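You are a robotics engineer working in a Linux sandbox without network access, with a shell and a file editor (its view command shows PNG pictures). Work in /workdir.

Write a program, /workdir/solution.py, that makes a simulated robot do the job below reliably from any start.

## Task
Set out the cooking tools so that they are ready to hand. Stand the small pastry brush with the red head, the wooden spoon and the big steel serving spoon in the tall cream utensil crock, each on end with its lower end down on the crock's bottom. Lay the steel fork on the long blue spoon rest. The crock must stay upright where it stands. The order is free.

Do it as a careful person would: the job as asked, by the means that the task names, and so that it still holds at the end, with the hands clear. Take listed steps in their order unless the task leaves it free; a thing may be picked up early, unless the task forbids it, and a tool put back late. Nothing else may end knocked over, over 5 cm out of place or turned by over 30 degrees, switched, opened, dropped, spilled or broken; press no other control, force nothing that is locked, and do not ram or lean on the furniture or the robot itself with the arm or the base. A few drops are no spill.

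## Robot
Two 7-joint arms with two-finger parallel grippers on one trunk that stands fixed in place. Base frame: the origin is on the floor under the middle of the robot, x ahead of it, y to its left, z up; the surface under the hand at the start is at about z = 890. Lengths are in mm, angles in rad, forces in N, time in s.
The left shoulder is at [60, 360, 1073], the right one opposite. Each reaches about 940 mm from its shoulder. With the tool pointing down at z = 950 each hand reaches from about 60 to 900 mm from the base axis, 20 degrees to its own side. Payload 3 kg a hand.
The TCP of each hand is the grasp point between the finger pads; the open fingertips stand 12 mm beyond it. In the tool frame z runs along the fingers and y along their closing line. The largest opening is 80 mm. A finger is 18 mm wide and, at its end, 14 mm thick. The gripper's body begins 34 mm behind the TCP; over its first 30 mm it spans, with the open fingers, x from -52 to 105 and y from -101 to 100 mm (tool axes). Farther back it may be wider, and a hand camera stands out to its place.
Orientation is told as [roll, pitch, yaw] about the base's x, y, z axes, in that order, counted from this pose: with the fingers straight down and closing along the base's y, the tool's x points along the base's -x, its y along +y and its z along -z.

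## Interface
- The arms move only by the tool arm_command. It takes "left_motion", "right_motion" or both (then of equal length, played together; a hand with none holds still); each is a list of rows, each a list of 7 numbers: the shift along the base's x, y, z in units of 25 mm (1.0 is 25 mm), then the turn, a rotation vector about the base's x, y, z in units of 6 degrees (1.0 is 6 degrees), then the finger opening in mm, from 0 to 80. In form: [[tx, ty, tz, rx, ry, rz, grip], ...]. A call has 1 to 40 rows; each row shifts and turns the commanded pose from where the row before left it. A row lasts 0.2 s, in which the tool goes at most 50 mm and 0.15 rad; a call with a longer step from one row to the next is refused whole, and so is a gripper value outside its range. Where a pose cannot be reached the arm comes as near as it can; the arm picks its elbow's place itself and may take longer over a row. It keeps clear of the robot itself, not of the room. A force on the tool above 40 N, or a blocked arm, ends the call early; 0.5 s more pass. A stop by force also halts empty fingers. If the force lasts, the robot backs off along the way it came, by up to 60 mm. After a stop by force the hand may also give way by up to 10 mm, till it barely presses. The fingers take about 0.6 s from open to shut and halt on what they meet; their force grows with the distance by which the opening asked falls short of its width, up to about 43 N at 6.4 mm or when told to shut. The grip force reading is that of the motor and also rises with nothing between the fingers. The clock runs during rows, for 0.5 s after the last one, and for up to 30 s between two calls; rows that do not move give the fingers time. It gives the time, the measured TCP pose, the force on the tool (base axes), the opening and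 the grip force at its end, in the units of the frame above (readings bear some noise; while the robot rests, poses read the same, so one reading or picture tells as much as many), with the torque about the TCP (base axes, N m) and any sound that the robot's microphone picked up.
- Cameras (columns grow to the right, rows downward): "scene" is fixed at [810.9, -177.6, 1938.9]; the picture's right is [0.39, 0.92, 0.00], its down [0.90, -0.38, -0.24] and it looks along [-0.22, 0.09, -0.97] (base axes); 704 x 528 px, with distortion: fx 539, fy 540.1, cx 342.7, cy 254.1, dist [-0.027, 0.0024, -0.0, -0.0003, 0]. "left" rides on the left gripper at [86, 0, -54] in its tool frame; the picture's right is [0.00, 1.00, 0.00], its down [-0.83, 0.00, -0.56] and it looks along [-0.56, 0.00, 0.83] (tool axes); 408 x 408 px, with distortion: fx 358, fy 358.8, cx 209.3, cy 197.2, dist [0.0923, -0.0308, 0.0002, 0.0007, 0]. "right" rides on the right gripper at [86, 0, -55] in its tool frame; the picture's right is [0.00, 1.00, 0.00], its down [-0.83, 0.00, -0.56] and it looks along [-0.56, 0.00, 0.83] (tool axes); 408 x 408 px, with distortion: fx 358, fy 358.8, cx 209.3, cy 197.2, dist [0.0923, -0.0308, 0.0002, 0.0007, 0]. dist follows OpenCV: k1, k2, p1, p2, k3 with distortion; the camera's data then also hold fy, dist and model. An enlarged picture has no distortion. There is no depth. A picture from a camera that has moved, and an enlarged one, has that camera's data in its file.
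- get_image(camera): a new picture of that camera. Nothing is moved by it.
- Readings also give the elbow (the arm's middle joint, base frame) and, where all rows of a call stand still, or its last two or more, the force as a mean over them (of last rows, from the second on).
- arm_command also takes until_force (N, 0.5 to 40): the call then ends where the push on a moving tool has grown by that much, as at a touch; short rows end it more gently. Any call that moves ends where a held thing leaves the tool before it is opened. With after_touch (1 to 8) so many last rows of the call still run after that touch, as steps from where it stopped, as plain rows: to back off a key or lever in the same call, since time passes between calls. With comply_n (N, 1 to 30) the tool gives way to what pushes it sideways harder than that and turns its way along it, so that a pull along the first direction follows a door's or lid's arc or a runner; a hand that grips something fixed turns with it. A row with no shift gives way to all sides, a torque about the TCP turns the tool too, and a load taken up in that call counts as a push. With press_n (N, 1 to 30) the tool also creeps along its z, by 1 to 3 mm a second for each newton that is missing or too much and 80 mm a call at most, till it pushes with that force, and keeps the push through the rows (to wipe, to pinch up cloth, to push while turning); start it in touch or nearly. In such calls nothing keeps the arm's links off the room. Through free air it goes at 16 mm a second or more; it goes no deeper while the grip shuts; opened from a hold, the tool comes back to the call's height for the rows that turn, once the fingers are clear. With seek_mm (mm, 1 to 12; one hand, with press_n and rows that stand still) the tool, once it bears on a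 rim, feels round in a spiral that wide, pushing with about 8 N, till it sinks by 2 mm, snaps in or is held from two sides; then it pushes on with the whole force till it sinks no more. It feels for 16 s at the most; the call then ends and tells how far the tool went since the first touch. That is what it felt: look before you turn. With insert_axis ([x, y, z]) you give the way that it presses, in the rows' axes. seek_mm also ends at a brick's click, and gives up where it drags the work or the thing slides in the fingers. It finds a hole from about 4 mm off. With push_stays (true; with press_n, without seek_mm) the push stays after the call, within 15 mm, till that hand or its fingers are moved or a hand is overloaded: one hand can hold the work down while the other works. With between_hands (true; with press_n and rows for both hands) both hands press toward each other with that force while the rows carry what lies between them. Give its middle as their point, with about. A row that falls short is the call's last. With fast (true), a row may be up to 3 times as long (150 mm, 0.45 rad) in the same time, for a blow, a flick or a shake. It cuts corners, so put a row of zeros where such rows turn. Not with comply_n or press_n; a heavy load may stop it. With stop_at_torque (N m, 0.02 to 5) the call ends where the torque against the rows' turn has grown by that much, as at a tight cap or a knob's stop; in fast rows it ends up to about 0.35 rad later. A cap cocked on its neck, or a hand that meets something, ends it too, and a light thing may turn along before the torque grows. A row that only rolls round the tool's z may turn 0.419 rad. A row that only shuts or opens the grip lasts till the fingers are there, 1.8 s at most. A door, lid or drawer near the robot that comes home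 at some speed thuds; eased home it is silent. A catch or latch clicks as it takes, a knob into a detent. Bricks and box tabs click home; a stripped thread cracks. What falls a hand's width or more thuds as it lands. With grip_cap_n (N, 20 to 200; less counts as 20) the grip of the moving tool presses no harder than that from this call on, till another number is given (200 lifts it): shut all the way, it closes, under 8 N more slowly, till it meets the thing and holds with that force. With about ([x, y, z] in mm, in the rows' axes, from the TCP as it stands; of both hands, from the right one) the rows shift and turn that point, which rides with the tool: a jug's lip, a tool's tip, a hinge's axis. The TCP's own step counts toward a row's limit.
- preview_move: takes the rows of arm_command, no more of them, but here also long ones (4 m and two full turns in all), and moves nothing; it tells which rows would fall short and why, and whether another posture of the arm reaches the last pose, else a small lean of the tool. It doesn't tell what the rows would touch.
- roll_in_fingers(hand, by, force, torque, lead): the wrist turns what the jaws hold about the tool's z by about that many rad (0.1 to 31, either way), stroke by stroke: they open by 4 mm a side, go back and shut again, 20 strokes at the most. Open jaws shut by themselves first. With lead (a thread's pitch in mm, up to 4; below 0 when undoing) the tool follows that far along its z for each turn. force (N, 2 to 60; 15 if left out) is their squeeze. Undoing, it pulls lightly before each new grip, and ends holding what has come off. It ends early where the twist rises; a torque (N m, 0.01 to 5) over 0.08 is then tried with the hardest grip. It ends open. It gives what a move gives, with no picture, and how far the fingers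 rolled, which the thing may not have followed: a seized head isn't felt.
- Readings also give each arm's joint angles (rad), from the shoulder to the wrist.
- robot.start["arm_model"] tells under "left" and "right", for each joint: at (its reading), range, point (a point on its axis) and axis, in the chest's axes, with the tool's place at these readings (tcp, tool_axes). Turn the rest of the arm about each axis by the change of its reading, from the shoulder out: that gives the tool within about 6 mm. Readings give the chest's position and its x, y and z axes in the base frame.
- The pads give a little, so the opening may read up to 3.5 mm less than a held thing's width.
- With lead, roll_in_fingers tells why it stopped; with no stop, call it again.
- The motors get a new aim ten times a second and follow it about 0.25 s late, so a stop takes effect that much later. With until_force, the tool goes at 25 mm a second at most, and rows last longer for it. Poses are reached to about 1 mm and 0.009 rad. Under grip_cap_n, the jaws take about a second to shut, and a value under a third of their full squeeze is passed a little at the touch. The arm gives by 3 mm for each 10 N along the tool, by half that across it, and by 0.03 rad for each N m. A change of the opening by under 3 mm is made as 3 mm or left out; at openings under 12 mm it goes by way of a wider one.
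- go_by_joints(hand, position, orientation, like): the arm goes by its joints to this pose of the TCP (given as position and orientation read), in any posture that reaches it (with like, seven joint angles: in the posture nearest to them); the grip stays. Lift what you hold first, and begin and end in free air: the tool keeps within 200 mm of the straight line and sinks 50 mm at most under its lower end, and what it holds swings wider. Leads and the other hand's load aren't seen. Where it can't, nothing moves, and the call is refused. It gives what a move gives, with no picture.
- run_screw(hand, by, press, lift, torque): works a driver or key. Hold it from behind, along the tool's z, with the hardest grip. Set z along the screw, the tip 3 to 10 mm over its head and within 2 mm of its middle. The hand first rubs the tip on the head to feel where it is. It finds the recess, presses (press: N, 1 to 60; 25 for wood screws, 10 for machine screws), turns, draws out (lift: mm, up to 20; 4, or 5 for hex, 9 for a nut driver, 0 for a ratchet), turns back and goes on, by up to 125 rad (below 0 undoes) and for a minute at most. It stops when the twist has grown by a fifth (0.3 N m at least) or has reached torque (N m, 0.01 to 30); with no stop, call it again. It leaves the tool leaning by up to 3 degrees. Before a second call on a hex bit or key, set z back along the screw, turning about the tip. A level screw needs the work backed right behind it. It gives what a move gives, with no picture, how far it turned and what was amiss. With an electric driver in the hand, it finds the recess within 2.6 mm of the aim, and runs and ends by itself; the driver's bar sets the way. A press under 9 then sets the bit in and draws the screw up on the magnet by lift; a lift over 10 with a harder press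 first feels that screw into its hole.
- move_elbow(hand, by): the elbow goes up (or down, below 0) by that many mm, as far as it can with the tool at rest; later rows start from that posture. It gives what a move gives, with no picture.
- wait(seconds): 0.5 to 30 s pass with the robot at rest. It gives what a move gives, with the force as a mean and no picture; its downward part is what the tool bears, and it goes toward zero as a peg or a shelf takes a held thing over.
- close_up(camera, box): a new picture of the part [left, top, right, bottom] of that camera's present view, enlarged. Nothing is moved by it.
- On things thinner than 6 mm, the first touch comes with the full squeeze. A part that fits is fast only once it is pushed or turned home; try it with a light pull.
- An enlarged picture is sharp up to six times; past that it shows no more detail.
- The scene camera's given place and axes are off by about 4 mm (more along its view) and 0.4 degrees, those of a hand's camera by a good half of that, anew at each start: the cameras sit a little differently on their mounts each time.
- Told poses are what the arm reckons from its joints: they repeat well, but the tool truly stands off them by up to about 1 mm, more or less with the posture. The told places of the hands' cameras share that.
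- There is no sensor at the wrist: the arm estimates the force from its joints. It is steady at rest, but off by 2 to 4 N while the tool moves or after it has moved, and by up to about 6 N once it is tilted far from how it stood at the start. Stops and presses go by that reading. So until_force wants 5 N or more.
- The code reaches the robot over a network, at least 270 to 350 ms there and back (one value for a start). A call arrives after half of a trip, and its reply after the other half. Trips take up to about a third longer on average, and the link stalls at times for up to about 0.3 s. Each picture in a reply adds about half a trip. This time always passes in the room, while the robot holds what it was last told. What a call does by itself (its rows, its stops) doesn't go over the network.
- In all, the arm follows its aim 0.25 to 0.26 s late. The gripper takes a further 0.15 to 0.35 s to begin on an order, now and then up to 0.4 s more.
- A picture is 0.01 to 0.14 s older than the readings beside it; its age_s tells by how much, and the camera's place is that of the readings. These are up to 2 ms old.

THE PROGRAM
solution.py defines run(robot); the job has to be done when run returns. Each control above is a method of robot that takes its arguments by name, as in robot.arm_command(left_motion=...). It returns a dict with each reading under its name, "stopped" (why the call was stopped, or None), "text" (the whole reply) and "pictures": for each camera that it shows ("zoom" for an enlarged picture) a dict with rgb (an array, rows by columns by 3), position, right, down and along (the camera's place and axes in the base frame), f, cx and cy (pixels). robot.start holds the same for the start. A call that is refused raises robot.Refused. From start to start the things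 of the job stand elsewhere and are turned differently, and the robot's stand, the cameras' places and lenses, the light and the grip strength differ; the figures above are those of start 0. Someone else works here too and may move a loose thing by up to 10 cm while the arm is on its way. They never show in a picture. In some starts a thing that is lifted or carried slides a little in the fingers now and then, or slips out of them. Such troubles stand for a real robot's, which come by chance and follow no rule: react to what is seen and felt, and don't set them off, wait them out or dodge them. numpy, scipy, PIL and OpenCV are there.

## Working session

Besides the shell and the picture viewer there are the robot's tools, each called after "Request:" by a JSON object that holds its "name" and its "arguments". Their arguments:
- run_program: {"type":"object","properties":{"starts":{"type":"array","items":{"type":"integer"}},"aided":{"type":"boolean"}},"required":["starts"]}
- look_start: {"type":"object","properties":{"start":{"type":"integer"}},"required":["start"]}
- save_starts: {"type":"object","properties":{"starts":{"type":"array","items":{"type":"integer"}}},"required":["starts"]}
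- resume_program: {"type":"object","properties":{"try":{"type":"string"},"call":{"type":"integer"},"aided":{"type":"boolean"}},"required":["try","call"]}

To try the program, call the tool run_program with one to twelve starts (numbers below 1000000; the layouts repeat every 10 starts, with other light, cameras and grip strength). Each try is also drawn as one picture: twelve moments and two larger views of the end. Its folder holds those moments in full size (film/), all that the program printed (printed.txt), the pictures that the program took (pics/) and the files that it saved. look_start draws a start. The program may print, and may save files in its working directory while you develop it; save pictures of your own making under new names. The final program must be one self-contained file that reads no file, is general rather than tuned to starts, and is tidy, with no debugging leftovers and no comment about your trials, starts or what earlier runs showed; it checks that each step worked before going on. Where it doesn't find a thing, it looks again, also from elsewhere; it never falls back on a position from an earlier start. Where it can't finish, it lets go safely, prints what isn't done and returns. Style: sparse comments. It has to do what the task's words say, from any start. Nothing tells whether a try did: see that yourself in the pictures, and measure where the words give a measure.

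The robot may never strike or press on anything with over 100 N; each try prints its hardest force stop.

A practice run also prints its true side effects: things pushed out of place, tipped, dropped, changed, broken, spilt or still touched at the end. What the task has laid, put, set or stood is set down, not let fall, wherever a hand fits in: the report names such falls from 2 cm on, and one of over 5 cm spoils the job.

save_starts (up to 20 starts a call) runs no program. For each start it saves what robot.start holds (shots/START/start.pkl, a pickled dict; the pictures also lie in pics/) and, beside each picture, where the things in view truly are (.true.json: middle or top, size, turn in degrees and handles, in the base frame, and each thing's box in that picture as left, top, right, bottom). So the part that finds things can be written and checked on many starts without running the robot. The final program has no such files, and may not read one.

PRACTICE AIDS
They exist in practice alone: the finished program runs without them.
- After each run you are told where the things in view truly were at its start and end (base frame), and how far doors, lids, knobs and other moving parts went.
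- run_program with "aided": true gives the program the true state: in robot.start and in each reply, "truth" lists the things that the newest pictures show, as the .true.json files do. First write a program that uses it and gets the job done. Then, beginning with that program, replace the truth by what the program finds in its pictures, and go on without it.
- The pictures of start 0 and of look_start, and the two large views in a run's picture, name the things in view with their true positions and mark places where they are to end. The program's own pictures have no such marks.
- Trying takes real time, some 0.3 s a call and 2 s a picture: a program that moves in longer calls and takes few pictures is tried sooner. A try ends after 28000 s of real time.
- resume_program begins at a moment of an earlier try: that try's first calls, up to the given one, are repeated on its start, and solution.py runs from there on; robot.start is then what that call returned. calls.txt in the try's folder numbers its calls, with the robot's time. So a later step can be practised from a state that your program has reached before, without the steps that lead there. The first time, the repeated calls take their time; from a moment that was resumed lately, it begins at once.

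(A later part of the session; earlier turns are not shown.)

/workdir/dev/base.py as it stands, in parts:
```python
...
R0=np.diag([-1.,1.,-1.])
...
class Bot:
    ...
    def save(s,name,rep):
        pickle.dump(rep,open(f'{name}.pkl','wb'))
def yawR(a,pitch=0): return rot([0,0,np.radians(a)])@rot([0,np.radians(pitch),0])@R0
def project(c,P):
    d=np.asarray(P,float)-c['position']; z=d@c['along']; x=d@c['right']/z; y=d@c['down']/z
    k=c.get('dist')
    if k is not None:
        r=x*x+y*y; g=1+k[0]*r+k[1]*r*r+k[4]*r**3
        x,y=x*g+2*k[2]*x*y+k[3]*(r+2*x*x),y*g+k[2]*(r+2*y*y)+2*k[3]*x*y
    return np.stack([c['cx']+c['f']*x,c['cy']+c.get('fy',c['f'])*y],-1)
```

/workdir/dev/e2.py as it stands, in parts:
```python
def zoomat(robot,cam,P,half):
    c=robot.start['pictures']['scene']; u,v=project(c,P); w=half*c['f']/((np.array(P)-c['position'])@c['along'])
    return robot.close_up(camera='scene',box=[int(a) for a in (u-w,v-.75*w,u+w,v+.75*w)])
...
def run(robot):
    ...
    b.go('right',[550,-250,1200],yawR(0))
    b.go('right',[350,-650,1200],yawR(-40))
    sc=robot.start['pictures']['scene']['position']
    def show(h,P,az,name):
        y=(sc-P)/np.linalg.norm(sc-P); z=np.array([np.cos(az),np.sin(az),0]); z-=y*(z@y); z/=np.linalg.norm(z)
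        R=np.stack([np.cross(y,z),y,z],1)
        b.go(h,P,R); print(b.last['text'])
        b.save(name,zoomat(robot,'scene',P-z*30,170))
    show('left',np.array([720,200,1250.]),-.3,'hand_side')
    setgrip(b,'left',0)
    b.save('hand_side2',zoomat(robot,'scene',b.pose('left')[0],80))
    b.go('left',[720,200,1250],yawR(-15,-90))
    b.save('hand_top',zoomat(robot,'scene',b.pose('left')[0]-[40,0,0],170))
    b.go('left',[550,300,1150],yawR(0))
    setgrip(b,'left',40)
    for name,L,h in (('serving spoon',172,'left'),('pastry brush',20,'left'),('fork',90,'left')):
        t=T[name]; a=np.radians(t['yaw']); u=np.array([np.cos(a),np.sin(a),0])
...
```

View /workdir/v/a.png

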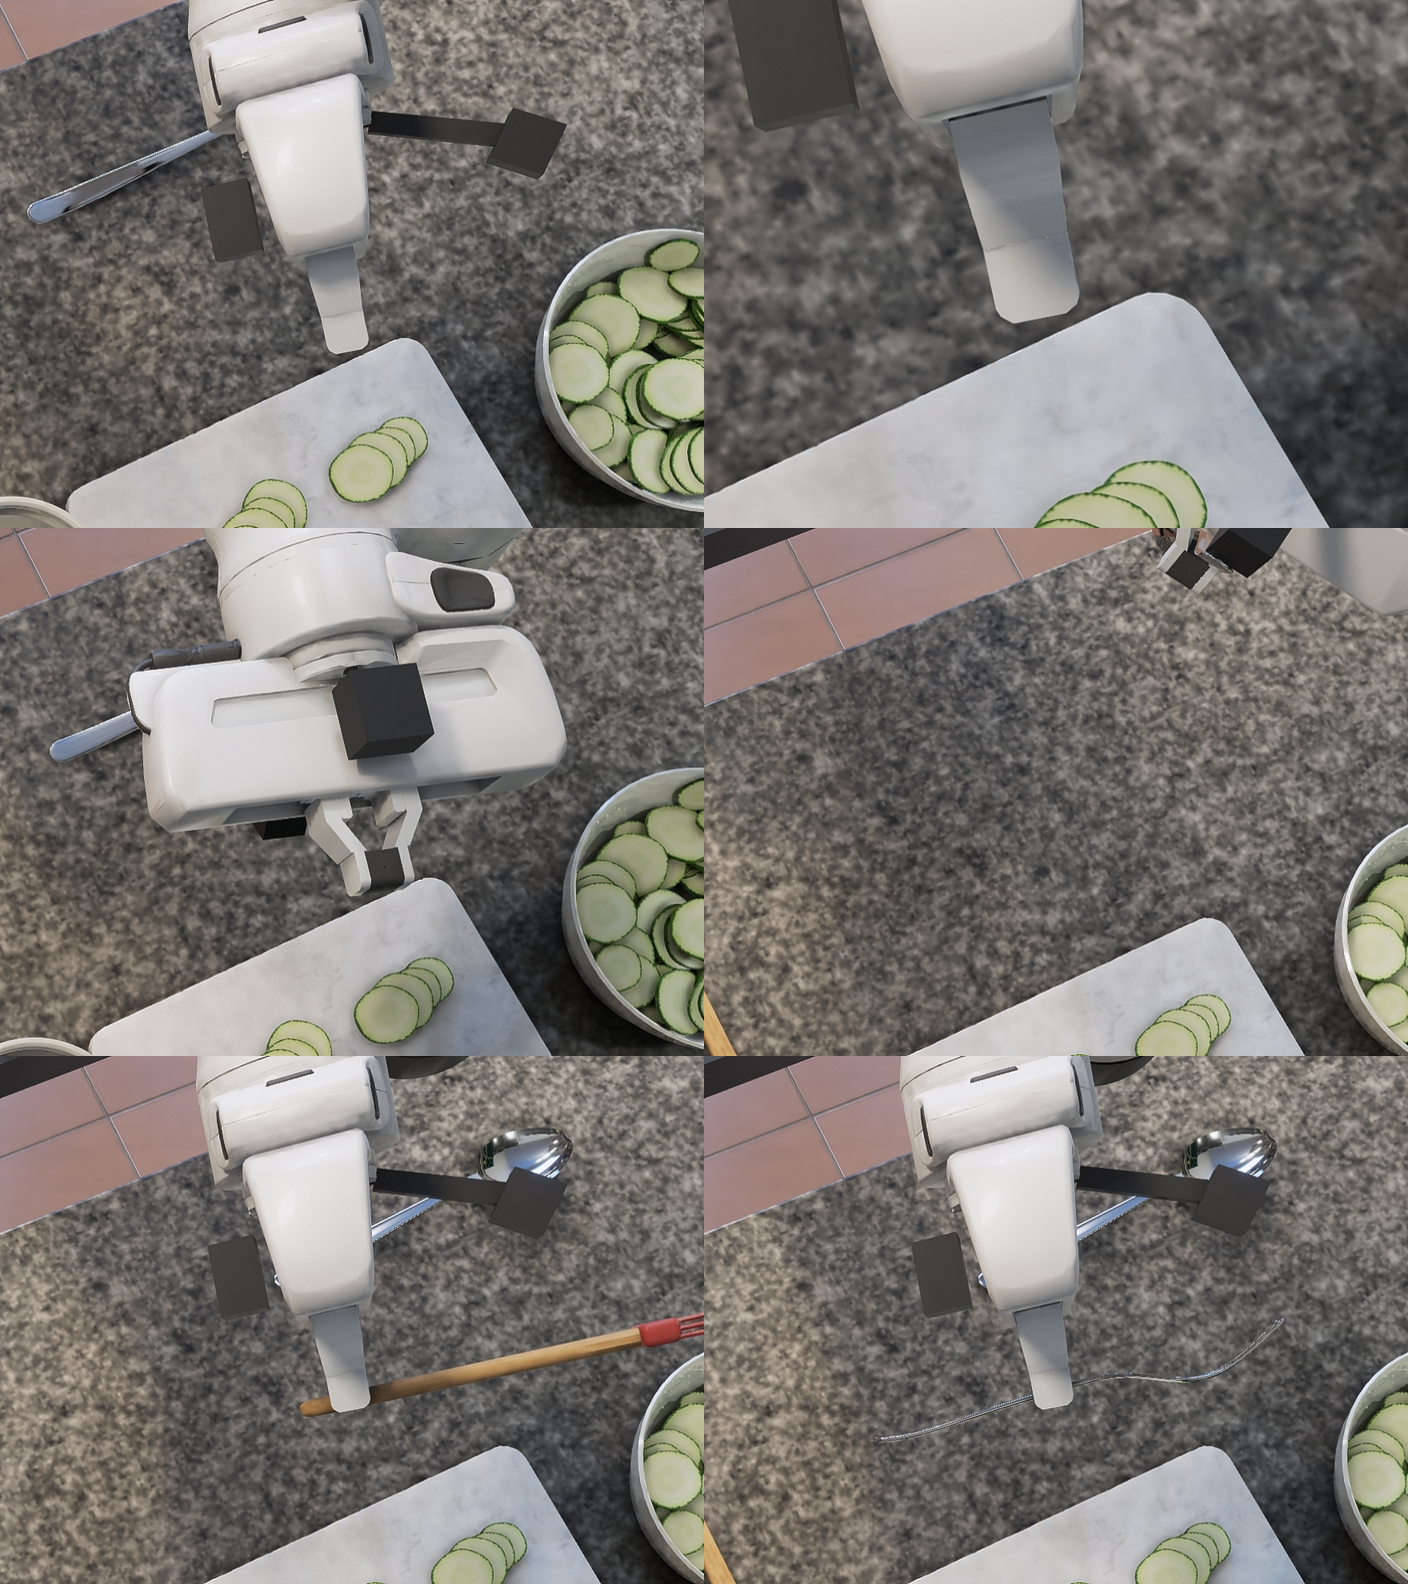

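View /workdir/v/b.png

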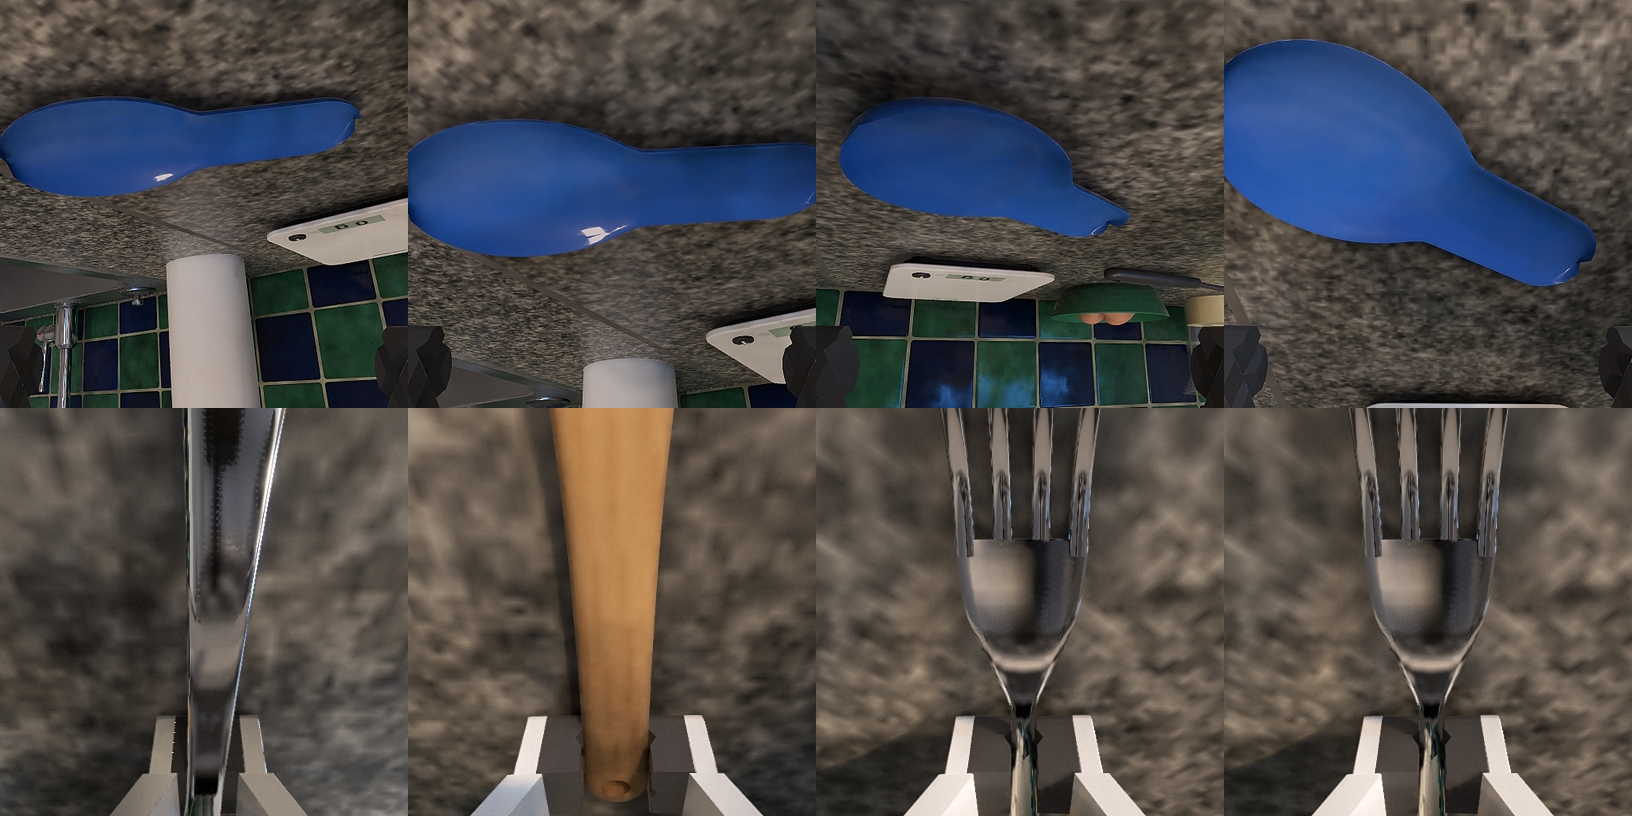

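```bash
cd /workdir; cat > dev/m1.py <<'EOF'
exec(open('dev/base.py').read())
d='runs/004_start0/'
sc=np.array([810.9,-177.6,1938.9])
def plane(c,P,ex,ey,xr,yr,s):
    X,Y=np.meshgrid(np.arange(xr[0],xr[1],1/s),np.arange(yr[0],yr[1],1/s))
    uv=project(c,P+X[...,None]*ex+Y[...,None]*ey).astype(np.float32)
    im=cv2.remap(c['rgb'],uv[...,0],uv[...,1],cv2.INTER_CUBIC)
    ov=im.copy()
    for x in range(xr[0],xr[1],10):
        cv2.line(ov,(int((x-xr[0])*s),0),(int((x-xr[0])*s),im.shape[0]),(255,255,0) if x%50==0 else (0,255,255),1)
    for y in range(yr[0],yr[1],10):
        cv2.line(ov,(0,int((y-yr[0])*s)),(im.shape[1],int((y-yr[0])*s)),(255,255,0) if y%50==0 else (0,255,255),1)
    im=cv2.addWeighted(im,.7,ov,.3,0)
    for x in range(xr[0],xr[1],50): cv2.putText(im,str(x),(int((x-xr[0])*s),12),0,.45,(255,0,0),1)
    for y in range(yr[0],yr[1],50): cv2.putText(im,str(y),(0,int((y-yr[0])*s)+12),0,.45,(255,0,0),1)
    return im
if __name__=='__main__':
    out=[]
    for n,P,P0 in (('hand_side',[718.7,199,1249.3],[720,200,1250.]),('prof_fork',[679.8,149.8,1279.3],[680,150,1280.])):
        P0=np.array(P0);az=-.3
        y=(sc-P0)/np.linalg.norm(sc-P0); z=np.array([np.cos(az),np.sin(az),0]); z-=y*(z@y); z/=np.linalg.norm(z)
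        c=pickle.load(open(d+n+'.pkl','rb'))['pictures']['zoom']
        out.append(plane(c,np.array(P),np.cross(y,z),z,(-100,150),(-150,30),4))
    cv2.imwrite('v/a.png',np.vstack(out)[...,::-1])
EOF
python3 dev/m1.py
```

```text
(no output)
```

View /workdir/v/a.png

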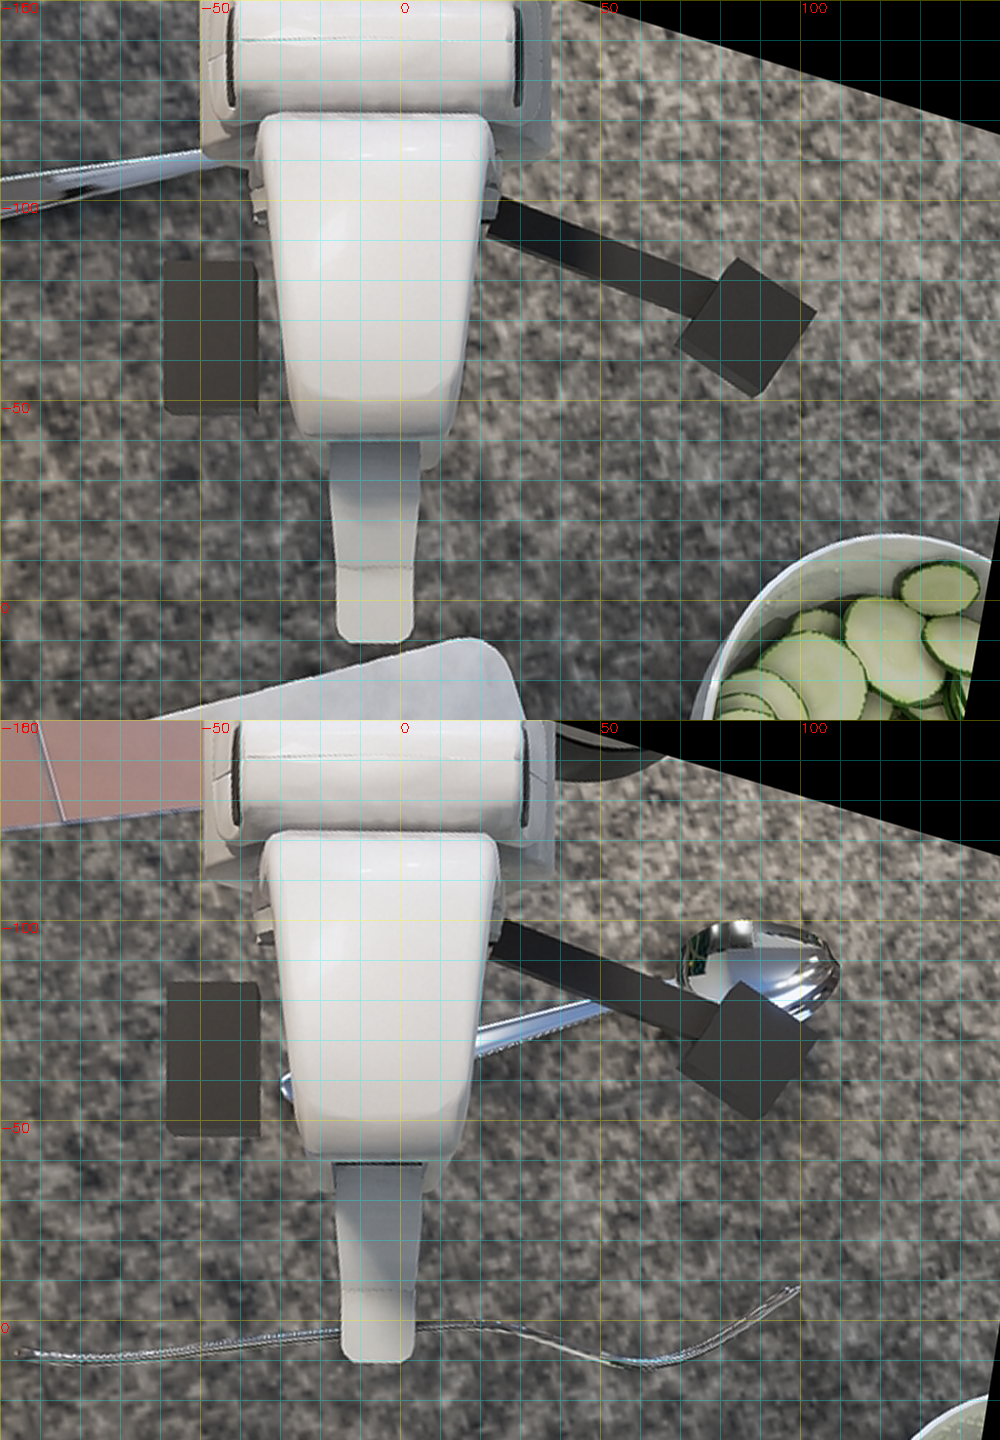

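```bash
cd /workdir; cat > dev/kin.py <<'EOF'
class Chain:
    """Kinematics of one arm, for many postures at once."""
    def __init__(self, model, start):
        origin, axes = np.array(start['chest position']), np.array(start['chest axes'])
        self.at = np.array(model['at'])
        self.low, self.high = np.array(model['range']).T
        self.points = origin + np.array(model['point']) @ axes
        self.axes = np.array(model['axis']) @ axes
        self.axes /= np.linalg.norm(self.axes, axis=1, keepdims=True)
        self.tcp = origin + np.array(model['tcp']) @ axes
        self.tool = Rot.from_matrix((np.array(model['tool_axes']) @ axes).T).as_matrix()
        self.cross = [np.cross(np.eye(3), a) for a in self.axes]

    def forward(self, q):
        q = np.atleast_2d(q)
        R, t = np.tile(np.eye(3), (len(q), 1, 1)), np.zeros((len(q), 3))
        points, axes = [], []
        for i, K in enumerate(self.cross):
            points.append(R @ self.points[i] + t)
            axes.append(R @ self.axes[i])
            a = (q[:, i] - self.at[i])[:, None, None]
            R = R @ (np.eye(3) + np.sin(a) * K + (1 - np.cos(a)) * (K @ K))
            t = points[-1] - R @ self.points[i]
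        return R @ self.tcp + t, R @ self.tool, np.stack(points, 1), np.stack(axes, 1)

    def seed(self, p, R):
        q = np.tile([0, .3, 0, 1.7, 0, 1.1, 0], (len(p), 1))
        d = p - 200 * R[:, :, 2] - self.points[0]
        q[:, 0] = np.arctan2(d[:, 1], d[:, 0]) * self.axes[0, 2]
        _, Rq, _, axes = self.forward(q)
        w = Rot.from_matrix(Rq.transpose(0, 2, 1) @ R).as_quat()
        twist = 2 * np.arctan2(w[:, 2], w[:, 3]) * np.sum(axes[:, 6] * Rq[:, :, 2], 1)
        middle = (self.low[6] + self.high[6]) / 2
        q[:, 6] = (twist - middle + np.pi) % (2 * np.pi) - np.pi + middle
        return q

    def solve(self, p, R, q=None, steps=60, margin=.12):
        p, R = np.reshape(p, (-1, 3)), np.reshape(R, (-1, 3, 3))
        q = self.seed(p, R) if q is None else np.array(np.broadcast_to(q, (len(p), 7)))
        low, high = self.low + margin, self.high - margin
        low[3] = max(low[3], .62)
        q = np.clip(q, low, high)
        for i in range(steps + 1):
            pq, Rq, points, axes = self.forward(q)
            e = np.hstack([(p - pq) / 300, Rot.from_matrix(R @ Rq.transpose(0, 2, 1)).as_rotvec()])
            if i == steps:
                return q, np.linalg.norm(e, axis=1) < .004
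            J = np.concatenate([np.cross(axes, pq[:, None] - points) / 300, axes], 2).transpose(0, 2, 1)
            pull = np.clip(low + .4 - q, 0, None) - np.clip(q - high + .4, 0, None)
            pull[:, 2] -= .15 * q[:, 2]
            pull *= .3 * (i < steps - 10)
            free = np.ones_like(q)
            for _ in range(2):
                Jf = J * free[:, None]
                rest = e - (Jf @ pull[..., None])[..., 0]
                dq = (Jf.transpose(0, 2, 1) @ np.linalg.solve(Jf @ Jf.transpose(0, 2, 1) + .002 * np.eye(6), rest[..., None]))[..., 0] + pull * free
                free = free * ~(((q <= low) & (dq < 0)) | ((q >= high) & (dq > 0)))
            dq *= np.minimum(1, .3 / (np.abs(dq).max(1, keepdims=True) + 1e-9))
            q = np.clip(q + dq, low, high)
EOF
cat > dev/e3.py <<'EOF'
def run(robot):
    b=Bot(robot)
    for h,s in (('left',1),('right',-1)):
        ch=Chain(robot.start['arm_model'][h],robot.start)
        p,R=np.array([340,650*s,1220.]),yawR(45*s)
        q,ok=ch.solve(p,R); print(q,ok)
        t=time.time()
        b.last=robot.go_by_joints(hand=h,position=p.tolist(),orientation=Rot.from_matrix(R@R0).as_euler('xyz').tolist(),like=q[0].tolist())
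        print(b.last['text'],time.time()-t)
        print('fk',ch.forward(b.last[h+'_joint angles'])[0])
    r=robot.get_image(camera='scene'); c=r['pictures']['scene']
    pics=[c]
    X,Y=np.meshgrid(np.arange(280,990,20),np.arange(-440,630,20)); P=np.stack([X,Y,X*0+890],-1).reshape(-1,3)
    uv=project(c,P); H,W=c['rgb'].shape[:2]
    uv=uv[(uv[:,0]>0)&(uv[:,0]<W)&(uv[:,1]>0)&(uv[:,1]<H)]
    m=np.linalg.norm(c['position']-[600,100,890])/c['f']/.85
    size=np.array([W,H])/m; lo,hi=uv.min(0),uv.max(0); n=np.ceil((hi-lo-8)/(size-8)).astype(int)
    for x in np.linspace(lo[0],hi[0]-size[0],n[0]):
        for y in np.linspace(lo[1],hi[1]-size[1],n[1]):
            if ((uv>[x,y])&(uv<[x,y]+size)).all(1).sum()>8:
                t=time.time()
                pics.append(robot.close_up(camera='scene',box=[int(a) for a in (x,y,x+size[0],y+size[1])])['pictures']['zoom']); print(time.time()-t)
    print(m,n,len(pics))
    b.save('survey',{'pics':pics,'truth':r['truth']})
EOF
cat dev/base.py dev/kin.py dev/e3.py > solution.py
```

```text
(no output)
```

Request:
{"name": "run_program", "arguments": {"starts": [0,1,2,3,4,5,6,7,8,9,11,14], "aided": true}}

```text
start 0: the program ran to its end; ended at 10 s after 12 calls; force stops 0; side effects: none; picture: runs/005_start0/film.png
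truly, at the start (base frame, mm): pastry brush middle [568.0, 36.0, 896.0], turned -179.0 degrees; crock top [770.0, 40.0, 900.0], turned -90.0 degrees; wooden spoon middle [624.0, -176.0, 898.0], turned 93.0 degrees; serving spoon middle [499.0, 346.0, 901.0], turned 90.0 degrees; fork middle [465.0, -124.0, 901.0], turned -140.0 degrees; spoon rest middle [821.0, -148.0, 904.0], turned -123.0 degrees; courgette slice middle [775.0, 275.0, 902.0], turned -90.0 degrees; courgette slice middle [776.0, 344.0, 906.0], turned -90.0 degrees; courgette slice middle [782.0, 263.0, 906.0], turned -90.0 degrees; courgette slice middle [772.0, 358.0, 905.0], turned -90.0 degrees; courgette slice middle [768.0, 371.0, 905.0], turned -90.0 degrees; courgette slice middle [789.0, 250.0, 906.0], turned -90.0 degrees; courgette slice middle [765.0, 385.0, 902.0], turned -90.0 degrees; courgette slice middle [795.0, 237.0, 906.0], turned -90.0 degrees; plastic board middle [800.0, 290.0, 895.0], turned -88.0 degrees; courgette slice middle [841.0, 307.0, 906.0], turned -89.0 degrees
truly, at the end (base frame, mm): pastry brush middle [568.0, 36.0, 896.0], turned -179.0 degrees; crock top [770.0, 40.0, 900.0], turned -90.0 degrees; wooden spoon middle [624.0, -176.0, 898.0], turned 93.0 degrees; serving spoon middle [499.0, 346.0, 901.0], turned 90.0 degrees; fork middle [465.0, -124.0, 901.0], turned -140.0 degrees; spoon rest middle [821.0, -148.0, 904.0], turned -123.0 degrees
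[[-8.03015132e-01 -4.90240980e-01 -4.53501225e-05  2.18028794e+00
   3.52058629e-05  1.45151665e+00 -1.75710415e-02]] [ True]
clock: 2.5
left_position: [339.8, 649.9, 1220.5]
left_orientation: [-0.002, 0.0, 0.787]
left_wrist_force: [1.6, -0.2, 0.3]
left_moment: [0.05, 0.21, -0.14]
left_grip_width: 80.0
left_gripper_force: 0.1
left_joint angles: [-0.785, -0.49, -0.014, 2.18, -0.005, 1.452, -0.01]
left_elbow: [5.0, 307.0, 1391.1]
right_position: [540.8, -283.6, 1130.8]
right_orientation: [0.0, 0.0, 0.0]
right_wrist_force: [-0.1, 0.2, 0.1]
right_moment: [-0.05, 0.1, -0.03]
right_grip_width: 80.0
right_gripper_force: 0.0
right_joint angles: [0.073, -0.222, 0.079, 2.161, 0.019, 1.203, 0.141]
right_elbow: [70.0, -353.1, 1399.1]
chest position: [-0.0, 0.1, 1073.1]
chest axes: [[1.0, 0.0001, -0.0001], [-0.0001, 1.0, 0.0], [0.0001, 0.0, 1.0]] 2.3648526668548584
fk [[ 340.25012643  649.75297969 1219.97567356]]
[[-8.03229641e-01 -4.90073595e-01 -2.70120762e-05  2.17993569e+00
  -7.21063310e-05  1.45165259e+00 -1.78544318e-02]] [ True]
clock: 5.0
left_position: [340.2, 649.9, 1219.9]
left_orientation: [0.0, 0.0, 0.787]
left_wrist_force: [0.8, -0.2, 0.3]
left_moment: [0.03, 0.16, -0.08]
left_grip_width: 80.0
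left_gripper_force: 0.1
left_joint angles: [-0.785, -0.49, -0.014, 2.18, -0.007, 1.452, -0.01]
left_elbow: [5.0, 307.0, 1391.1]
right_position: [339.6, -650.6, 1220.2]
right_orientation: [0.002, -0.003, -0.784]
right_wrist_force: [0.0, 0.5, -1.2]
right_moment: [0.01, 0.04, -0.04]
right_grip_width: 80.0
right_gripper_force: 0.1
right_joint angles: [-0.784, -0.492, -0.016, 2.182, -0.007, 1.449, -0.014]
right_elbow: [5.0, -307.0, 1390.0]
chest position: [-0.0, 0.2, 1073.1]
chest axes: [[1.0, -0.0002, -0.0001], [0.0002, 1.0, -0.0001], [0.0001, 0.0001, 1.0]] 2.704005241394043
fk [[ 339.67640582 -650.21415839 1219.99054769]]
1.5373480319976807
1.5706441402435303
1.7113120555877686
1.781432867050171
1.671942949295044
1.5357930660247803
1.3333470821380615
1.6464495658874512
1.8475971221923828
2.4125717858524904 [3 3] 10

start 1: the program ran to its end; ended at 11 s after 12 calls; force stops 0; side effects: none; picture: runs/005_start1/film.png
truly, at the start (base frame, mm): pastry brush middle [420.0, 253.0, 896.0], turned 102.0 degrees; wooden spoon middle [487.0, 25.0, 898.0], turned -179.0 degrees; serving spoon middle [576.0, 225.0, 901.0], turned -82.0 degrees; fork middle [474.0, -183.0, 901.0], turned -135.0 degrees; spoon rest middle [677.0, -114.0, 904.0], turned -142.0 degrees; courgette slice middle [775.0, 275.0, 902.0], turned -90.0 degrees; courgette slice middle [776.0, 344.0, 906.0], turned -90.0 degrees; courgette slice middle [782.0, 262.0, 906.0], turned -90.0 degrees; courgette slice middle [772.0, 357.0, 905.0], turned -90.0 degrees; courgette slice middle [769.0, 371.0, 905.0], turned -90.0 degrees; courgette slice middle [789.0, 250.0, 906.0], turned -90.0 degrees; courgette slice middle [765.0, 385.0, 902.0], turned -90.0 degrees; courgette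 slice middle [795.0, 237.0, 906.0], turned -90.0 degrees; plastic board middle [800.0, 290.0, 895.0], turned -88.0 degrees; courgette slice middle [841.0, 307.0, 906.0], turned -89.0 degrees; courgette slice middle [842.0, 321.0, 906.0], turned -90.0 degrees
truly, at the end (base frame, mm): pastry brush middle [420.0, 253.0, 896.0], turned 102.0 degrees; wooden spoon middle [487.0, 25.0, 898.0], turned -179.0 degrees; serving spoon middle [576.0, 225.0, 901.0], turned -82.0 degrees; fork middle [474.0, -183.0, 901.0], turned -135.0 degrees; spoon rest middle [677.0, -114.0, 904.0], turned -142.0 degrees
[[-8.03134109e-01 -4.90135061e-01 -4.20294761e-05  2.17992667e+00
   1.06700150e-05  1.45179993e+00 -1.75599834e-02]] [ True]
clock: 2.5
left_position: [340.3, 650.3, 1220.5]
left_orientation: [0.002, -0.002, 0.785]
left_wrist_force: [-1.0, -0.3, 0.3]
left_moment: [0.03, -0.02, -0.05]
left_grip_width: 80.0
left_gripper_force: 0.1
left_joint angles: [-0.789, -0.49, -0.01, 2.178, -0.005, 1.45, -0.014]
left_elbow: [6.1, 306.9, 1391.1]
right_position: [496.6, -172.5, 1173.8]
right_orientation: [0.0, 0.0, 0.0]
right_wrist_force: [0.3, -1.7, -0.2]
right_moment: [0.18, 0.12, 0.12]
right_grip_width: 80.0
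right_gripper_force: 0.0
right_joint angles: [0.239, -0.274, 0.148, 2.101, 0.04, 1.311, 0.372]
right_elbow: [49.9, -350.1, 1398.9]
chest position: [-0.0, 0.0, 1073.1]
chest axes: [[1.0, 0.0001, 0.0], [-0.0001, 1.0, 0.0], [0.0, 0.0, 1.0]] 3.6656153202056885
fk [[ 340.8571008   650.18250858 1221.01603766]]
[[-8.02794291e-01 -4.90074859e-01  3.85524830e-05  2.18018770e+00
   4.91025782e-05  1.45162908e+00 -1.74851099e-02]] [ True]
clock: 5.4
left_position: [339.9, 649.8, 1220.1]
left_orientation: [0.002, -0.001, 0.783]
left_wrist_force: [-0.8, 0.0, -0.5]
left_moment: [0.02, 0.09, -0.12]
left_grip_width: 80.0
left_gripper_force: 0.1
left_joint angles: [-0.789, -0.492, -0.01, 2.182, -0.007, 1.45, -0.014]
left_elbow: [6.1, 306.0, 1391.0]
right_position: [340.0, -649.5, 1220.2]
right_orientation: [-0.001, 0.004, -0.785]
right_wrist_force: [0.5, -0.5, -1.0]
right_moment: [0.14, 0.04, -0.03]
right_grip_width: 80.0
right_gripper_force: 0.1
right_joint angles: [-0.785, -0.489, -0.012, 2.176, -0.009, 1.456, -0.009]
right_elbow: [5.9, -307.0, 1391.0]
chest position: [-0.0, 0.0, 1073.1]
chest axes: [[1.0, -0.0001, 0.0], [0.0001, 1.0, 0.0], [0.0, 0.0, 1.0]] 2.893604278564453
fk [[ 340.18942578 -649.78966597 1221.17247957]]
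1.391453504562378
1.3509573936462402
1.36891508102417
1.3187811374664307
1.2762300968170166
1.28163480758667
1.1631155014038086
1.3042538166046143
1.422044277191162
3.0069065115151488 [3 3] 10

start 2: the program ran to its end; ended at 8 s after 7 calls; force stops 0; side effects: none; picture: runs/005_start2/film.png
truly, at the start (base frame, mm): pastry brush middle [572.0, 224.0, 896.0], turned -97.0 degrees; wooden spoon middle [550.0, -50.0, 898.0], turned 0.0 degrees; serving spoon middle [436.0, 125.0, 901.0], turned 89.0 degrees; fork middle [429.0, -209.0, 901.0], turned -120.0 degrees; spoon rest middle [664.0, -200.0, 904.0], turned -88.0 degrees; courgette slice middle [775.0, 275.0, 902.0], turned -90.0 degrees; courgette slice middle [782.0, 262.0, 906.0], turned -90.0 degrees; courgette slice middle [789.0, 250.0, 906.0], turned -90.0 degrees; courgette slice middle [776.0, 344.0, 906.0], turned -90.0 degrees; courgette slice middle [772.0, 357.0, 905.0], turned -90.0 degrees; courgette slice middle [795.0, 237.0, 906.0], turned -90.0 degrees; courgette slice middle [769.0, 371.0, 905.0], turned -90.0 degrees; courgette slice middle [765.0, 385.0, 902.0], turned -90.0 degrees; plastic board middle [800.0, 290.0, 895.0], turned -88.0 degrees; courgette slice middle [841.0, 307.0, 906.0], turned -89.0 degrees; courgette slice middle [842.0, 321.0, 906.0], turned -90.0 degrees
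truly, at the end (base frame, mm): pastry brush middle [572.0, 224.0, 896.0], turned -97.0 degrees; wooden spoon middle [550.0, -50.0, 898.0], turned 0.0 degrees; serving spoon middle [436.0, 125.0, 901.0], turned 89.0 degrees; fork middle [429.0, -209.0, 901.0], turned -120.0 degrees; spoon rest middle [664.0, -200.0, 904.0], turned -88.0 degrees
[[-8.02948882e-01 -4.90521613e-01 -1.02507271e-04  2.18068278e+00
  -1.36550822e-04  1.45133319e+00 -1.74136182e-02]] [ True]
clock: 2.6
left_position: [339.4, 650.0, 1220.0]
left_orientation: [0.0, 0.002, 0.782]
left_wrist_force: [0.3, 0.6, -0.5]
left_moment: [0.09, 0.03, -0.03]
left_grip_width: 80.1
left_gripper_force: 0.1
left_joint angles: [-0.782, -0.49, -0.017, 2.18, -0.007, 1.454, -0.014]
left_elbow: [5.1, 307.1, 1391.1]
right_position: [572.5, -205.4, 1165.8]
right_orientation: [0.0, 0.0, 0.0]
right_wrist_force: [-1.3, -0.5, -0.2]
right_moment: [0.12, -0.23, 0.06]
right_grip_width: 80.1
right_gripper_force: 0.0
right_joint angles: [0.202, -0.086, 0.087, 1.925, 0.007, 1.304, 0.286]
right_elbow: [111.9, -341.9, 1395.0]
chest position: [-0.1, 0.1, 1073.2]
chest axes: [[1.0, 0.0001, 0.0], [-0.0001, 1.0, 0.0], [0.0, 0.0, 1.0]] 3.1387200355529785
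fk [[ 339.70857377  649.80540978 1219.84745225]]
[[-8.02720060e-01 -4.89393228e-01  4.79633175e-05  2.17976822e+00
  -4.44017674e-05  1.45126419e+00 -1.73400478e-02]] [ True]
clock: 5.2
left_position: [339.9, 649.8, 1220.1]
left_orientation: [0.0, 0.002, 0.782]
left_wrist_force: [0.4, -0.7, -0.2]
left_moment: [0.0, 0.04, 0.09]
left_grip_width: 80.1
left_gripper_force: 0.1
left_joint angles: [-0.782, -0.489, -0.016, 2.178, -0.009, 1.454, -0.014]
left_elbow: [4.9, 307.9, 1391.0]
right_position: [339.8, -650.2, 1219.9]
right_orientation: [0.0, 0.002, -0.782]
right_wrist_force: [-3.7, -0.6, -0.1]
right_moment: [0.22, -0.32, -0.03]
right_grip_width: 80.1
right_gripper_force: 0.0
right_joint angles: [-0.784, -0.49, -0.016, 2.18, -0.007, 1.452, -0.014]
right_elbow: [4.9, -306.9, 1390.9]
chest position: [-0.2, 0.1, 1073.2]
chest axes: [[1.0, -0.0002, 0.0001], [0.0002, 1.0, 0.0], [-0.0001, 0.0, 1.0]] 2.9348881244659424
fk [[ 339.36352268 -650.24601307 1220.03831833]]
1.5144696235656738
1.248647689819336
1.1593992710113525
1.1925127506256104
2.8205901119536736 [2 2] 5

start 3: the program ran to its end; ended at 8 s after 7 calls; force stops 0; side effects: none; picture: runs/005_start3/film.png
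truly, at the start (base frame, mm): pastry brush middle [572.0, 33.0, 896.0], turned -7.0 degrees; crock top [807.0, 45.0, 900.0], turned -81.0 degrees; wooden spoon middle [550.0, -50.0, 898.0], turned 0.0 degrees; serving spoon middle [521.0, 291.0, 901.0], turned 46.0 degrees; fork middle [604.0, -224.0, 901.0], turned 161.0 degrees; spoon rest middle [777.0, -146.0, 904.0], turned -81.0 degrees; courgette slice middle [782.0, 262.0, 906.0], turned -90.0 degrees; courgette slice middle [775.0, 275.0, 902.0], turned -90.0 degrees; courgette slice middle [789.0, 250.0, 906.0], turned -90.0 degrees; courgette slice middle [795.0, 237.0, 906.0], turned -90.0 degrees; courgette slice middle [776.0, 344.0, 906.0], turned -90.0 degrees; courgette slice middle [772.0, 357.0, 905.0], turned -90.0 degrees; courgette slice middle [769.0, 371.0, 905.0], turned -90.0 degrees; plastic board middle [800.0, 290.0, 895.0], turned -88.0 degrees; courgette slice middle [765.0, 385.0, 902.0], turned -90.0 degrees; utensil crock middle [807.0, 45.0, 970.0], turned -81.0 degrees
truly, at the end (base frame, mm): pastry brush middle [572.0, 33.0, 896.0], turned -7.0 degrees; crock top [807.0, 45.0, 900.0], turned -81.0 degrees; wooden spoon middle [550.0, -50.0, 898.0], turned 0.0 degrees; serving spoon middle [521.0, 291.0, 901.0], turned 46.0 degrees; fork middle [604.0, -224.0, 901.0], turned 161.0 degrees; spoon rest middle [777.0, -146.0, 904.0], turned -81.0 degrees
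[[-8.03110052e-01 -4.89763451e-01  4.68771108e-06  2.17919311e+00
  -9.01375166e-05  1.45203462e+00 -1.75390266e-02]] [ True]
clock: 2.6
left_position: [339.6, 650.0, 1219.4]
left_orientation: [-0.004, 0.002, 0.786]
left_wrist_force: [3.0, -0.4, 0.7]
left_moment: [-0.06, 0.21, 0.02]
left_grip_width: 79.9
left_gripper_force: 0.1
left_joint angles: [-0.787, -0.49, -0.014, 2.18, -0.003, 1.454, -0.014]
left_elbow: [5.9, 306.9, 1391.0]
right_position: [621.8, -248.1, 1142.6]
right_orientation: [0.0, 0.0, 0.0]
right_wrist_force: [-0.4, 1.1, -0.5]
right_moment: [-0.04, -0.06, 0.05]
right_grip_width: 79.9
right_gripper_force: 0.1
right_joint angles: [0.106, 0.035, 0.093, 1.84, -0.003, 1.267, 0.199]
right_elbow: [151.8, -343.0, 1386.0]
chest position: [-0.1, -0.1, 1072.9]
chest axes: [[1.0, 0.0001, 0.0], [-0.0001, 1.0, 0.0], [0.0, 0.0, 1.0]] 3.0908899307250977
fk [[ 339.58724243  649.60570175 1219.51408668]]
[[-8.02211609e-01 -4.89945008e-01  3.62060495e-05  2.17952891e+00
   1.04646381e-04  1.45203232e+00 -1.69126195e-02]] [ True]
clock: 5.1
left_position: [340.2, 649.7, 1220.6]
left_orientation: [-0.004, 0.002, 0.786]
left_wrist_force: [1.9, -1.9, 0.8]
left_moment: [0.16, 0.24, 0.03]
left_grip_width: 79.9
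left_gripper_force: 0.1
left_joint angles: [-0.787, -0.489, -0.014, 2.176, -0.003, 1.456, -0.012]
left_elbow: [5.9, 306.9, 1391.0]
right_position: [339.5, -650.9, 1220.4]
right_orientation: [0.003, -0.002, -0.787]
right_wrist_force: [-0.5, 0.6, -0.2]
right_moment: [0.04, -0.05, -0.06]
right_grip_width: 79.9
right_gripper_force: 0.1
right_joint angles: [-0.787, -0.49, -0.016, 2.18, -0.003, 1.45, -0.014]
right_elbow: [4.9, -307.1, 1390.9]
chest position: [-0.1, -0.2, 1072.9]
chest axes: [[1.0, -0.0002, 0.0], [0.0002, 1.0, 0.0001], [0.0, -0.0001, 1.0]] 2.8322556018829346
fk [[ 339.31171895 -651.13957227 1219.94580366]]
1.457716703414917
1.4031622409820557
1.1885218620300293
1.2599365711212158
1.9236724739927094 [2 2] 5

start 4: the program ran to its end; ended at 11 s after 12 calls; force stops 0; side effects: none; picture: runs/005_start4/film.png
truly, at the start (base frame, mm): pastry brush middle [414.0, 158.0, 896.0], turned -139.0 degrees; wooden spoon middle [567.0, -42.0, 898.0], turned 178.0 degrees; serving spoon middle [384.0, 393.0, 901.0], turned 109.0 degrees; fork middle [510.0, -184.0, 901.0], turned 177.0 degrees; spoon rest middle [758.0, -165.0, 904.0], turned -159.0 degrees; courgette slice middle [725.0, 325.0, 902.0], turned -90.0 degrees; courgette slice middle [732.0, 312.0, 906.0], turned -90.0 degrees; courgette slice middle [739.0, 300.0, 906.0], turned -90.0 degrees; courgette slice middle [726.0, 394.0, 906.0], turned -90.0 degrees; courgette slice middle [746.0, 287.0, 906.0], turned -90.0 degrees; courgette slice middle [722.0, 407.0, 905.0], turned -90.0 degrees; courgette slice middle [719.0, 421.0, 905.0], turned -90.0 degrees; courgette slice middle [715.0, 435.0, 902.0], turned -90.0 degrees; plastic board middle [750.0, 340.0,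 895.0], turned -88.0 degrees; courgette slice middle [791.0, 357.0, 906.0], turned -89.0 degrees; courgette slice middle [792.0, 371.0, 906.0], turned -90.0 degrees
truly, at the end (base frame, mm): pastry brush middle [414.0, 158.0, 896.0], turned -139.0 degrees; wooden spoon middle [567.0, -42.0, 898.0], turned 178.0 degrees; serving spoon middle [384.0, 393.0, 901.0], turned 109.0 degrees; fork middle [510.0, -184.0, 901.0], turned 177.0 degrees; spoon rest middle [758.0, -165.0, 904.0], turned -159.0 degrees; courgette slice middle [672.0, 671.0, 932.0], turned 167.0 degrees
[[-8.03212072e-01 -4.90579068e-01 -2.92891139e-05  2.18065863e+00
   6.56066925e-05  1.45144519e+00 -1.75989615e-02]] [ True]
clock: 2.4
left_position: [339.4, 650.4, 1220.0]
left_orientation: [0.0, 0.002, 0.789]
left_wrist_force: [-1.1, -1.0, -0.2]
left_moment: [0.11, -0.19, 0.2]
left_grip_width: 80.0
left_gripper_force: 0.1
left_joint angles: [-0.785, -0.489, -0.016, 2.178, -0.007, 1.454, -0.009]
left_elbow: [6.0, 307.0, 1391.1]
right_position: [488.9, -219.4, 1142.8]
right_orientation: [0.0, 0.0, 0.0]
right_wrist_force: [0.2, -0.4, -0.2]
right_moment: [0.17, 0.09, 0.05]
right_grip_width: 80.0
right_gripper_force: 0.1
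right_joint angles: [0.143, -0.34, 0.155, 2.243, 0.054, 1.236, 0.271]
right_elbow: [30.0, -350.9, 1397.9]
chest position: [0.0, 0.1, 1073.2]
chest axes: [[1.0, 0.0001, 0.0], [-0.0001, 1.0, 0.0], [0.0, 0.0, 1.0]] 2.5189387798309326
fk [[ 339.52552748  650.69717438 1220.38170711]]
[[-8.02859291e-01 -4.89780855e-01  2.51422669e-05  2.17999483e+00
   1.40008345e-04  1.45141940e+00 -1.75961648e-02]] [ True]
clock: 5.7
left_position: [340.2, 650.1, 1219.7]
left_orientation: [0.002, 0.002, 0.787]
left_wrist_force: [-0.5, -0.8, 0.1]
left_moment: [0.04, 0.0, 0.19]
left_grip_width: 80.0
left_gripper_force: 0.0
left_joint angles: [-0.784, -0.489, -0.014, 2.178, -0.007, 1.454, -0.007]
left_elbow: [5.9, 308.1, 1390.9]
right_position: [341.0, -649.4, 1220.0]
right_orientation: [-0.002, -0.002, -0.785]
right_wrist_force: [0.2, -1.2, -0.1]
right_moment: [0.18, -0.05, 0.03]
right_grip_width: 80.0
right_gripper_force: 0.0
right_joint angles: [-0.782, -0.49, -0.014, 2.18, -0.009, 1.45, -0.007]
right_elbow: [5.0, -307.0, 1391.0]
chest position: [0.0, 0.1, 1073.2]
chest axes: [[1.0, 0.0, 0.0], [0.0, 1.0, 0.0], [0.0, 0.0, 1.0]] 3.513631820678711
fk [[ 340.67508397 -649.73158979 1220.18797139]]
1.699171781539917
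1.3983635902404785
1.5431928634643555
1.4129376411437988
1.2696938514709473
1.5524721145629883
1.58315110206604
1.8945164680480957
1.4533634185791016
2.8106204197731843 [3 3] 10

start 5: the program ran to its end; ended at 8 s after 7 calls; force stops 0; side effects: none; picture: runs/005_start5/film.png
truly, at the start (base frame, mm): pastry brush middle [477.0, 249.0, 896.0], turned -164.0 degrees; crock top [770.0, 90.0, 900.0], turned -90.0 degrees; wooden spoon middle [550.0, 0.0, 898.0], turned 0.0 degrees; serving spoon middle [546.0, 437.0, 901.0], turned 122.0 degrees; fork middle [435.0, -134.0, 901.0], turned -115.0 degrees; spoon rest middle [850.0, -71.0, 904.0], turned -4.0 degrees; utensil crock middle [770.0, 90.0, 970.0], turned -90.0 degrees; courgette slice middle [775.0, 325.0, 902.0], turned -90.0 degrees; courgette slice middle [776.0, 394.0, 906.0], turned -90.0 degrees; courgette slice middle [772.0, 407.0, 905.0], turned -90.0 degrees; courgette slice middle [782.0, 312.0, 906.0], turned -90.0 degrees; courgette slice middle [769.0, 421.0, 905.0], turned -90.0 degrees; courgette slice middle [765.0, 435.0, 902.0], turned -90.0 degrees; courgette slice middle [789.0, 300.0, 906.0], turned -90.0 degrees; courgette slice middle [796.0, 287.0, 906.0], turned -90.0 degrees; plastic board middle [800.0, 340.0, 895.0], turned -88.0 degrees
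truly, at the end (base frame, mm): pastry brush middle [477.0, 249.0, 896.0], turned -164.0 degrees; crock top [770.0, 90.0, 900.0], turned -90.0 degrees; wooden spoon middle [550.0, 0.0, 898.0], turned 0.0 degrees; serving spoon middle [546.0, 437.0, 901.0], turned 122.0 degrees; fork middle [435.0, -134.0, 901.0], turned -115.0 degrees; spoon rest middle [850.0, -71.0, 904.0], turned -4.0 degrees
[[-8.03444502e-01 -4.90150780e-01 -1.93290508e-05  2.18033530e+00
   2.15098843e-05  1.45136545e+00 -1.78384118e-02]] [ True]
clock: 2.3
left_position: [339.2, 650.5, 1220.3]
left_orientation: [0.0, -0.002, 0.784]
left_wrist_force: [-1.2, -0.3, 0.7]
left_moment: [0.09, -0.15, 0.11]
left_grip_width: 79.9
left_gripper_force: 0.1
left_joint angles: [-0.785, -0.49, -0.016, 2.18, -0.007, 1.452, -0.014]
left_elbow: [4.9, 307.0, 1391.2]
right_position: [642.8, -211.1, 1143.5]
right_orientation: [0.0, 0.0, 0.0]
right_wrist_force: [-0.2, 0.3, -0.1]
right_moment: [-0.04, -0.05, 0.01]
right_grip_width: 79.9
right_gripper_force: 0.1
right_joint angles: [0.169, 0.127, 0.086, 1.721, -0.01, 1.293, 0.258]
right_elbow: [178.9, -333.0, 1375.9]
chest position: [-0.1, -0.1, 1073.2]
chest axes: [[1.0, 0.0002, 0.0], [-0.0002, 1.0, 0.0001], [0.0, -0.0001, 1.0]] 2.362968683242798
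fk [[ 339.45424222  650.4761096  1220.01290969]]
[[-8.02580999e-01 -4.90125641e-01  3.66461363e-05  2.18043236e+00
  -4.80153777e-05  1.45152025e+00 -1.72554647e-02]] [ True]
clock: 5.0
left_position: [339.7, 650.2, 1220.0]
left_orientation: [-0.002, 0.0, 0.784]
left_wrist_force: [-1.4, -0.8, 0.3]
left_moment: [0.03, 0.02, 0.0]
left_grip_width: 79.9
left_gripper_force: 0.0
left_joint angles: [-0.784, -0.49, -0.016, 2.18, -0.005, 1.45, -0.014]
left_elbow: [4.9, 307.0, 1391.2]
right_position: [339.3, -650.0, 1220.0]
right_orientation: [0.0, -0.002, -0.782]
right_wrist_force: [1.1, 0.2, -0.2]
right_moment: [0.04, 0.11, -0.02]
right_grip_width: 79.9
right_gripper_force: 0.1
right_joint angles: [-0.785, -0.492, -0.014, 2.183, -0.007, 1.449, -0.016]
right_elbow: [5.0, -307.0, 1390.1]
chest position: [-0.0, -0.1, 1073.2]
chest axes: [[1.0, -0.0001, 0.0], [0.0001, 1.0, 0.0], [0.0, 0.0, 1.0]] 2.7344717979431152
fk [[ 339.71237537 -650.02898818 1219.72367048]]
1.446702003479004
1.4282023906707764
1.543954610824585
1.3365697860717773
2.0683841406244854 [2 2] 5

start 6: the program ran to its end; ended at 9 s after 7 calls; force stops 0; side effects: none; picture: runs/005_start6/film.png
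truly, at the start (base frame, mm): pastry brush middle [501.0, 78.0, 896.0], turned 18.0 degrees; crock top [720.0, -10.0, 900.0], turned -90.0 degrees; wooden spoon middle [500.0, -100.0, 898.0], turned 0.0 degrees; serving spoon middle [493.0, 248.0, 901.0], turned -25.0 degrees; fork middle [524.0, -259.0, 901.0], turned 164.0 degrees; spoon rest middle [800.0, -170.0, 904.0], turned -159.0 degrees; courgette slice middle [726.0, 294.0, 906.0], turned -90.0 degrees; courgette slice middle [722.0, 307.0, 905.0], turned -90.0 degrees; courgette slice middle [725.0, 225.0, 902.0], turned -90.0 degrees; courgette slice middle [732.0, 212.0, 906.0], turned -90.0 degrees; courgette slice middle [719.0, 321.0, 905.0], turned -90.0 degrees; courgette slice middle [739.0, 200.0, 906.0], turned -90.0 degrees; courgette slice middle [715.0, 335.0, 902.0], turned -90.0 degrees; courgette slice middle [745.0, 187.0, 906.0], turned -90.0 degrees; plastic board middle [750.0, 240.0, 895.0], turned -88.0 degrees; courgette slice middle [791.0, 257.0, 906.0], turned -89.0 degrees
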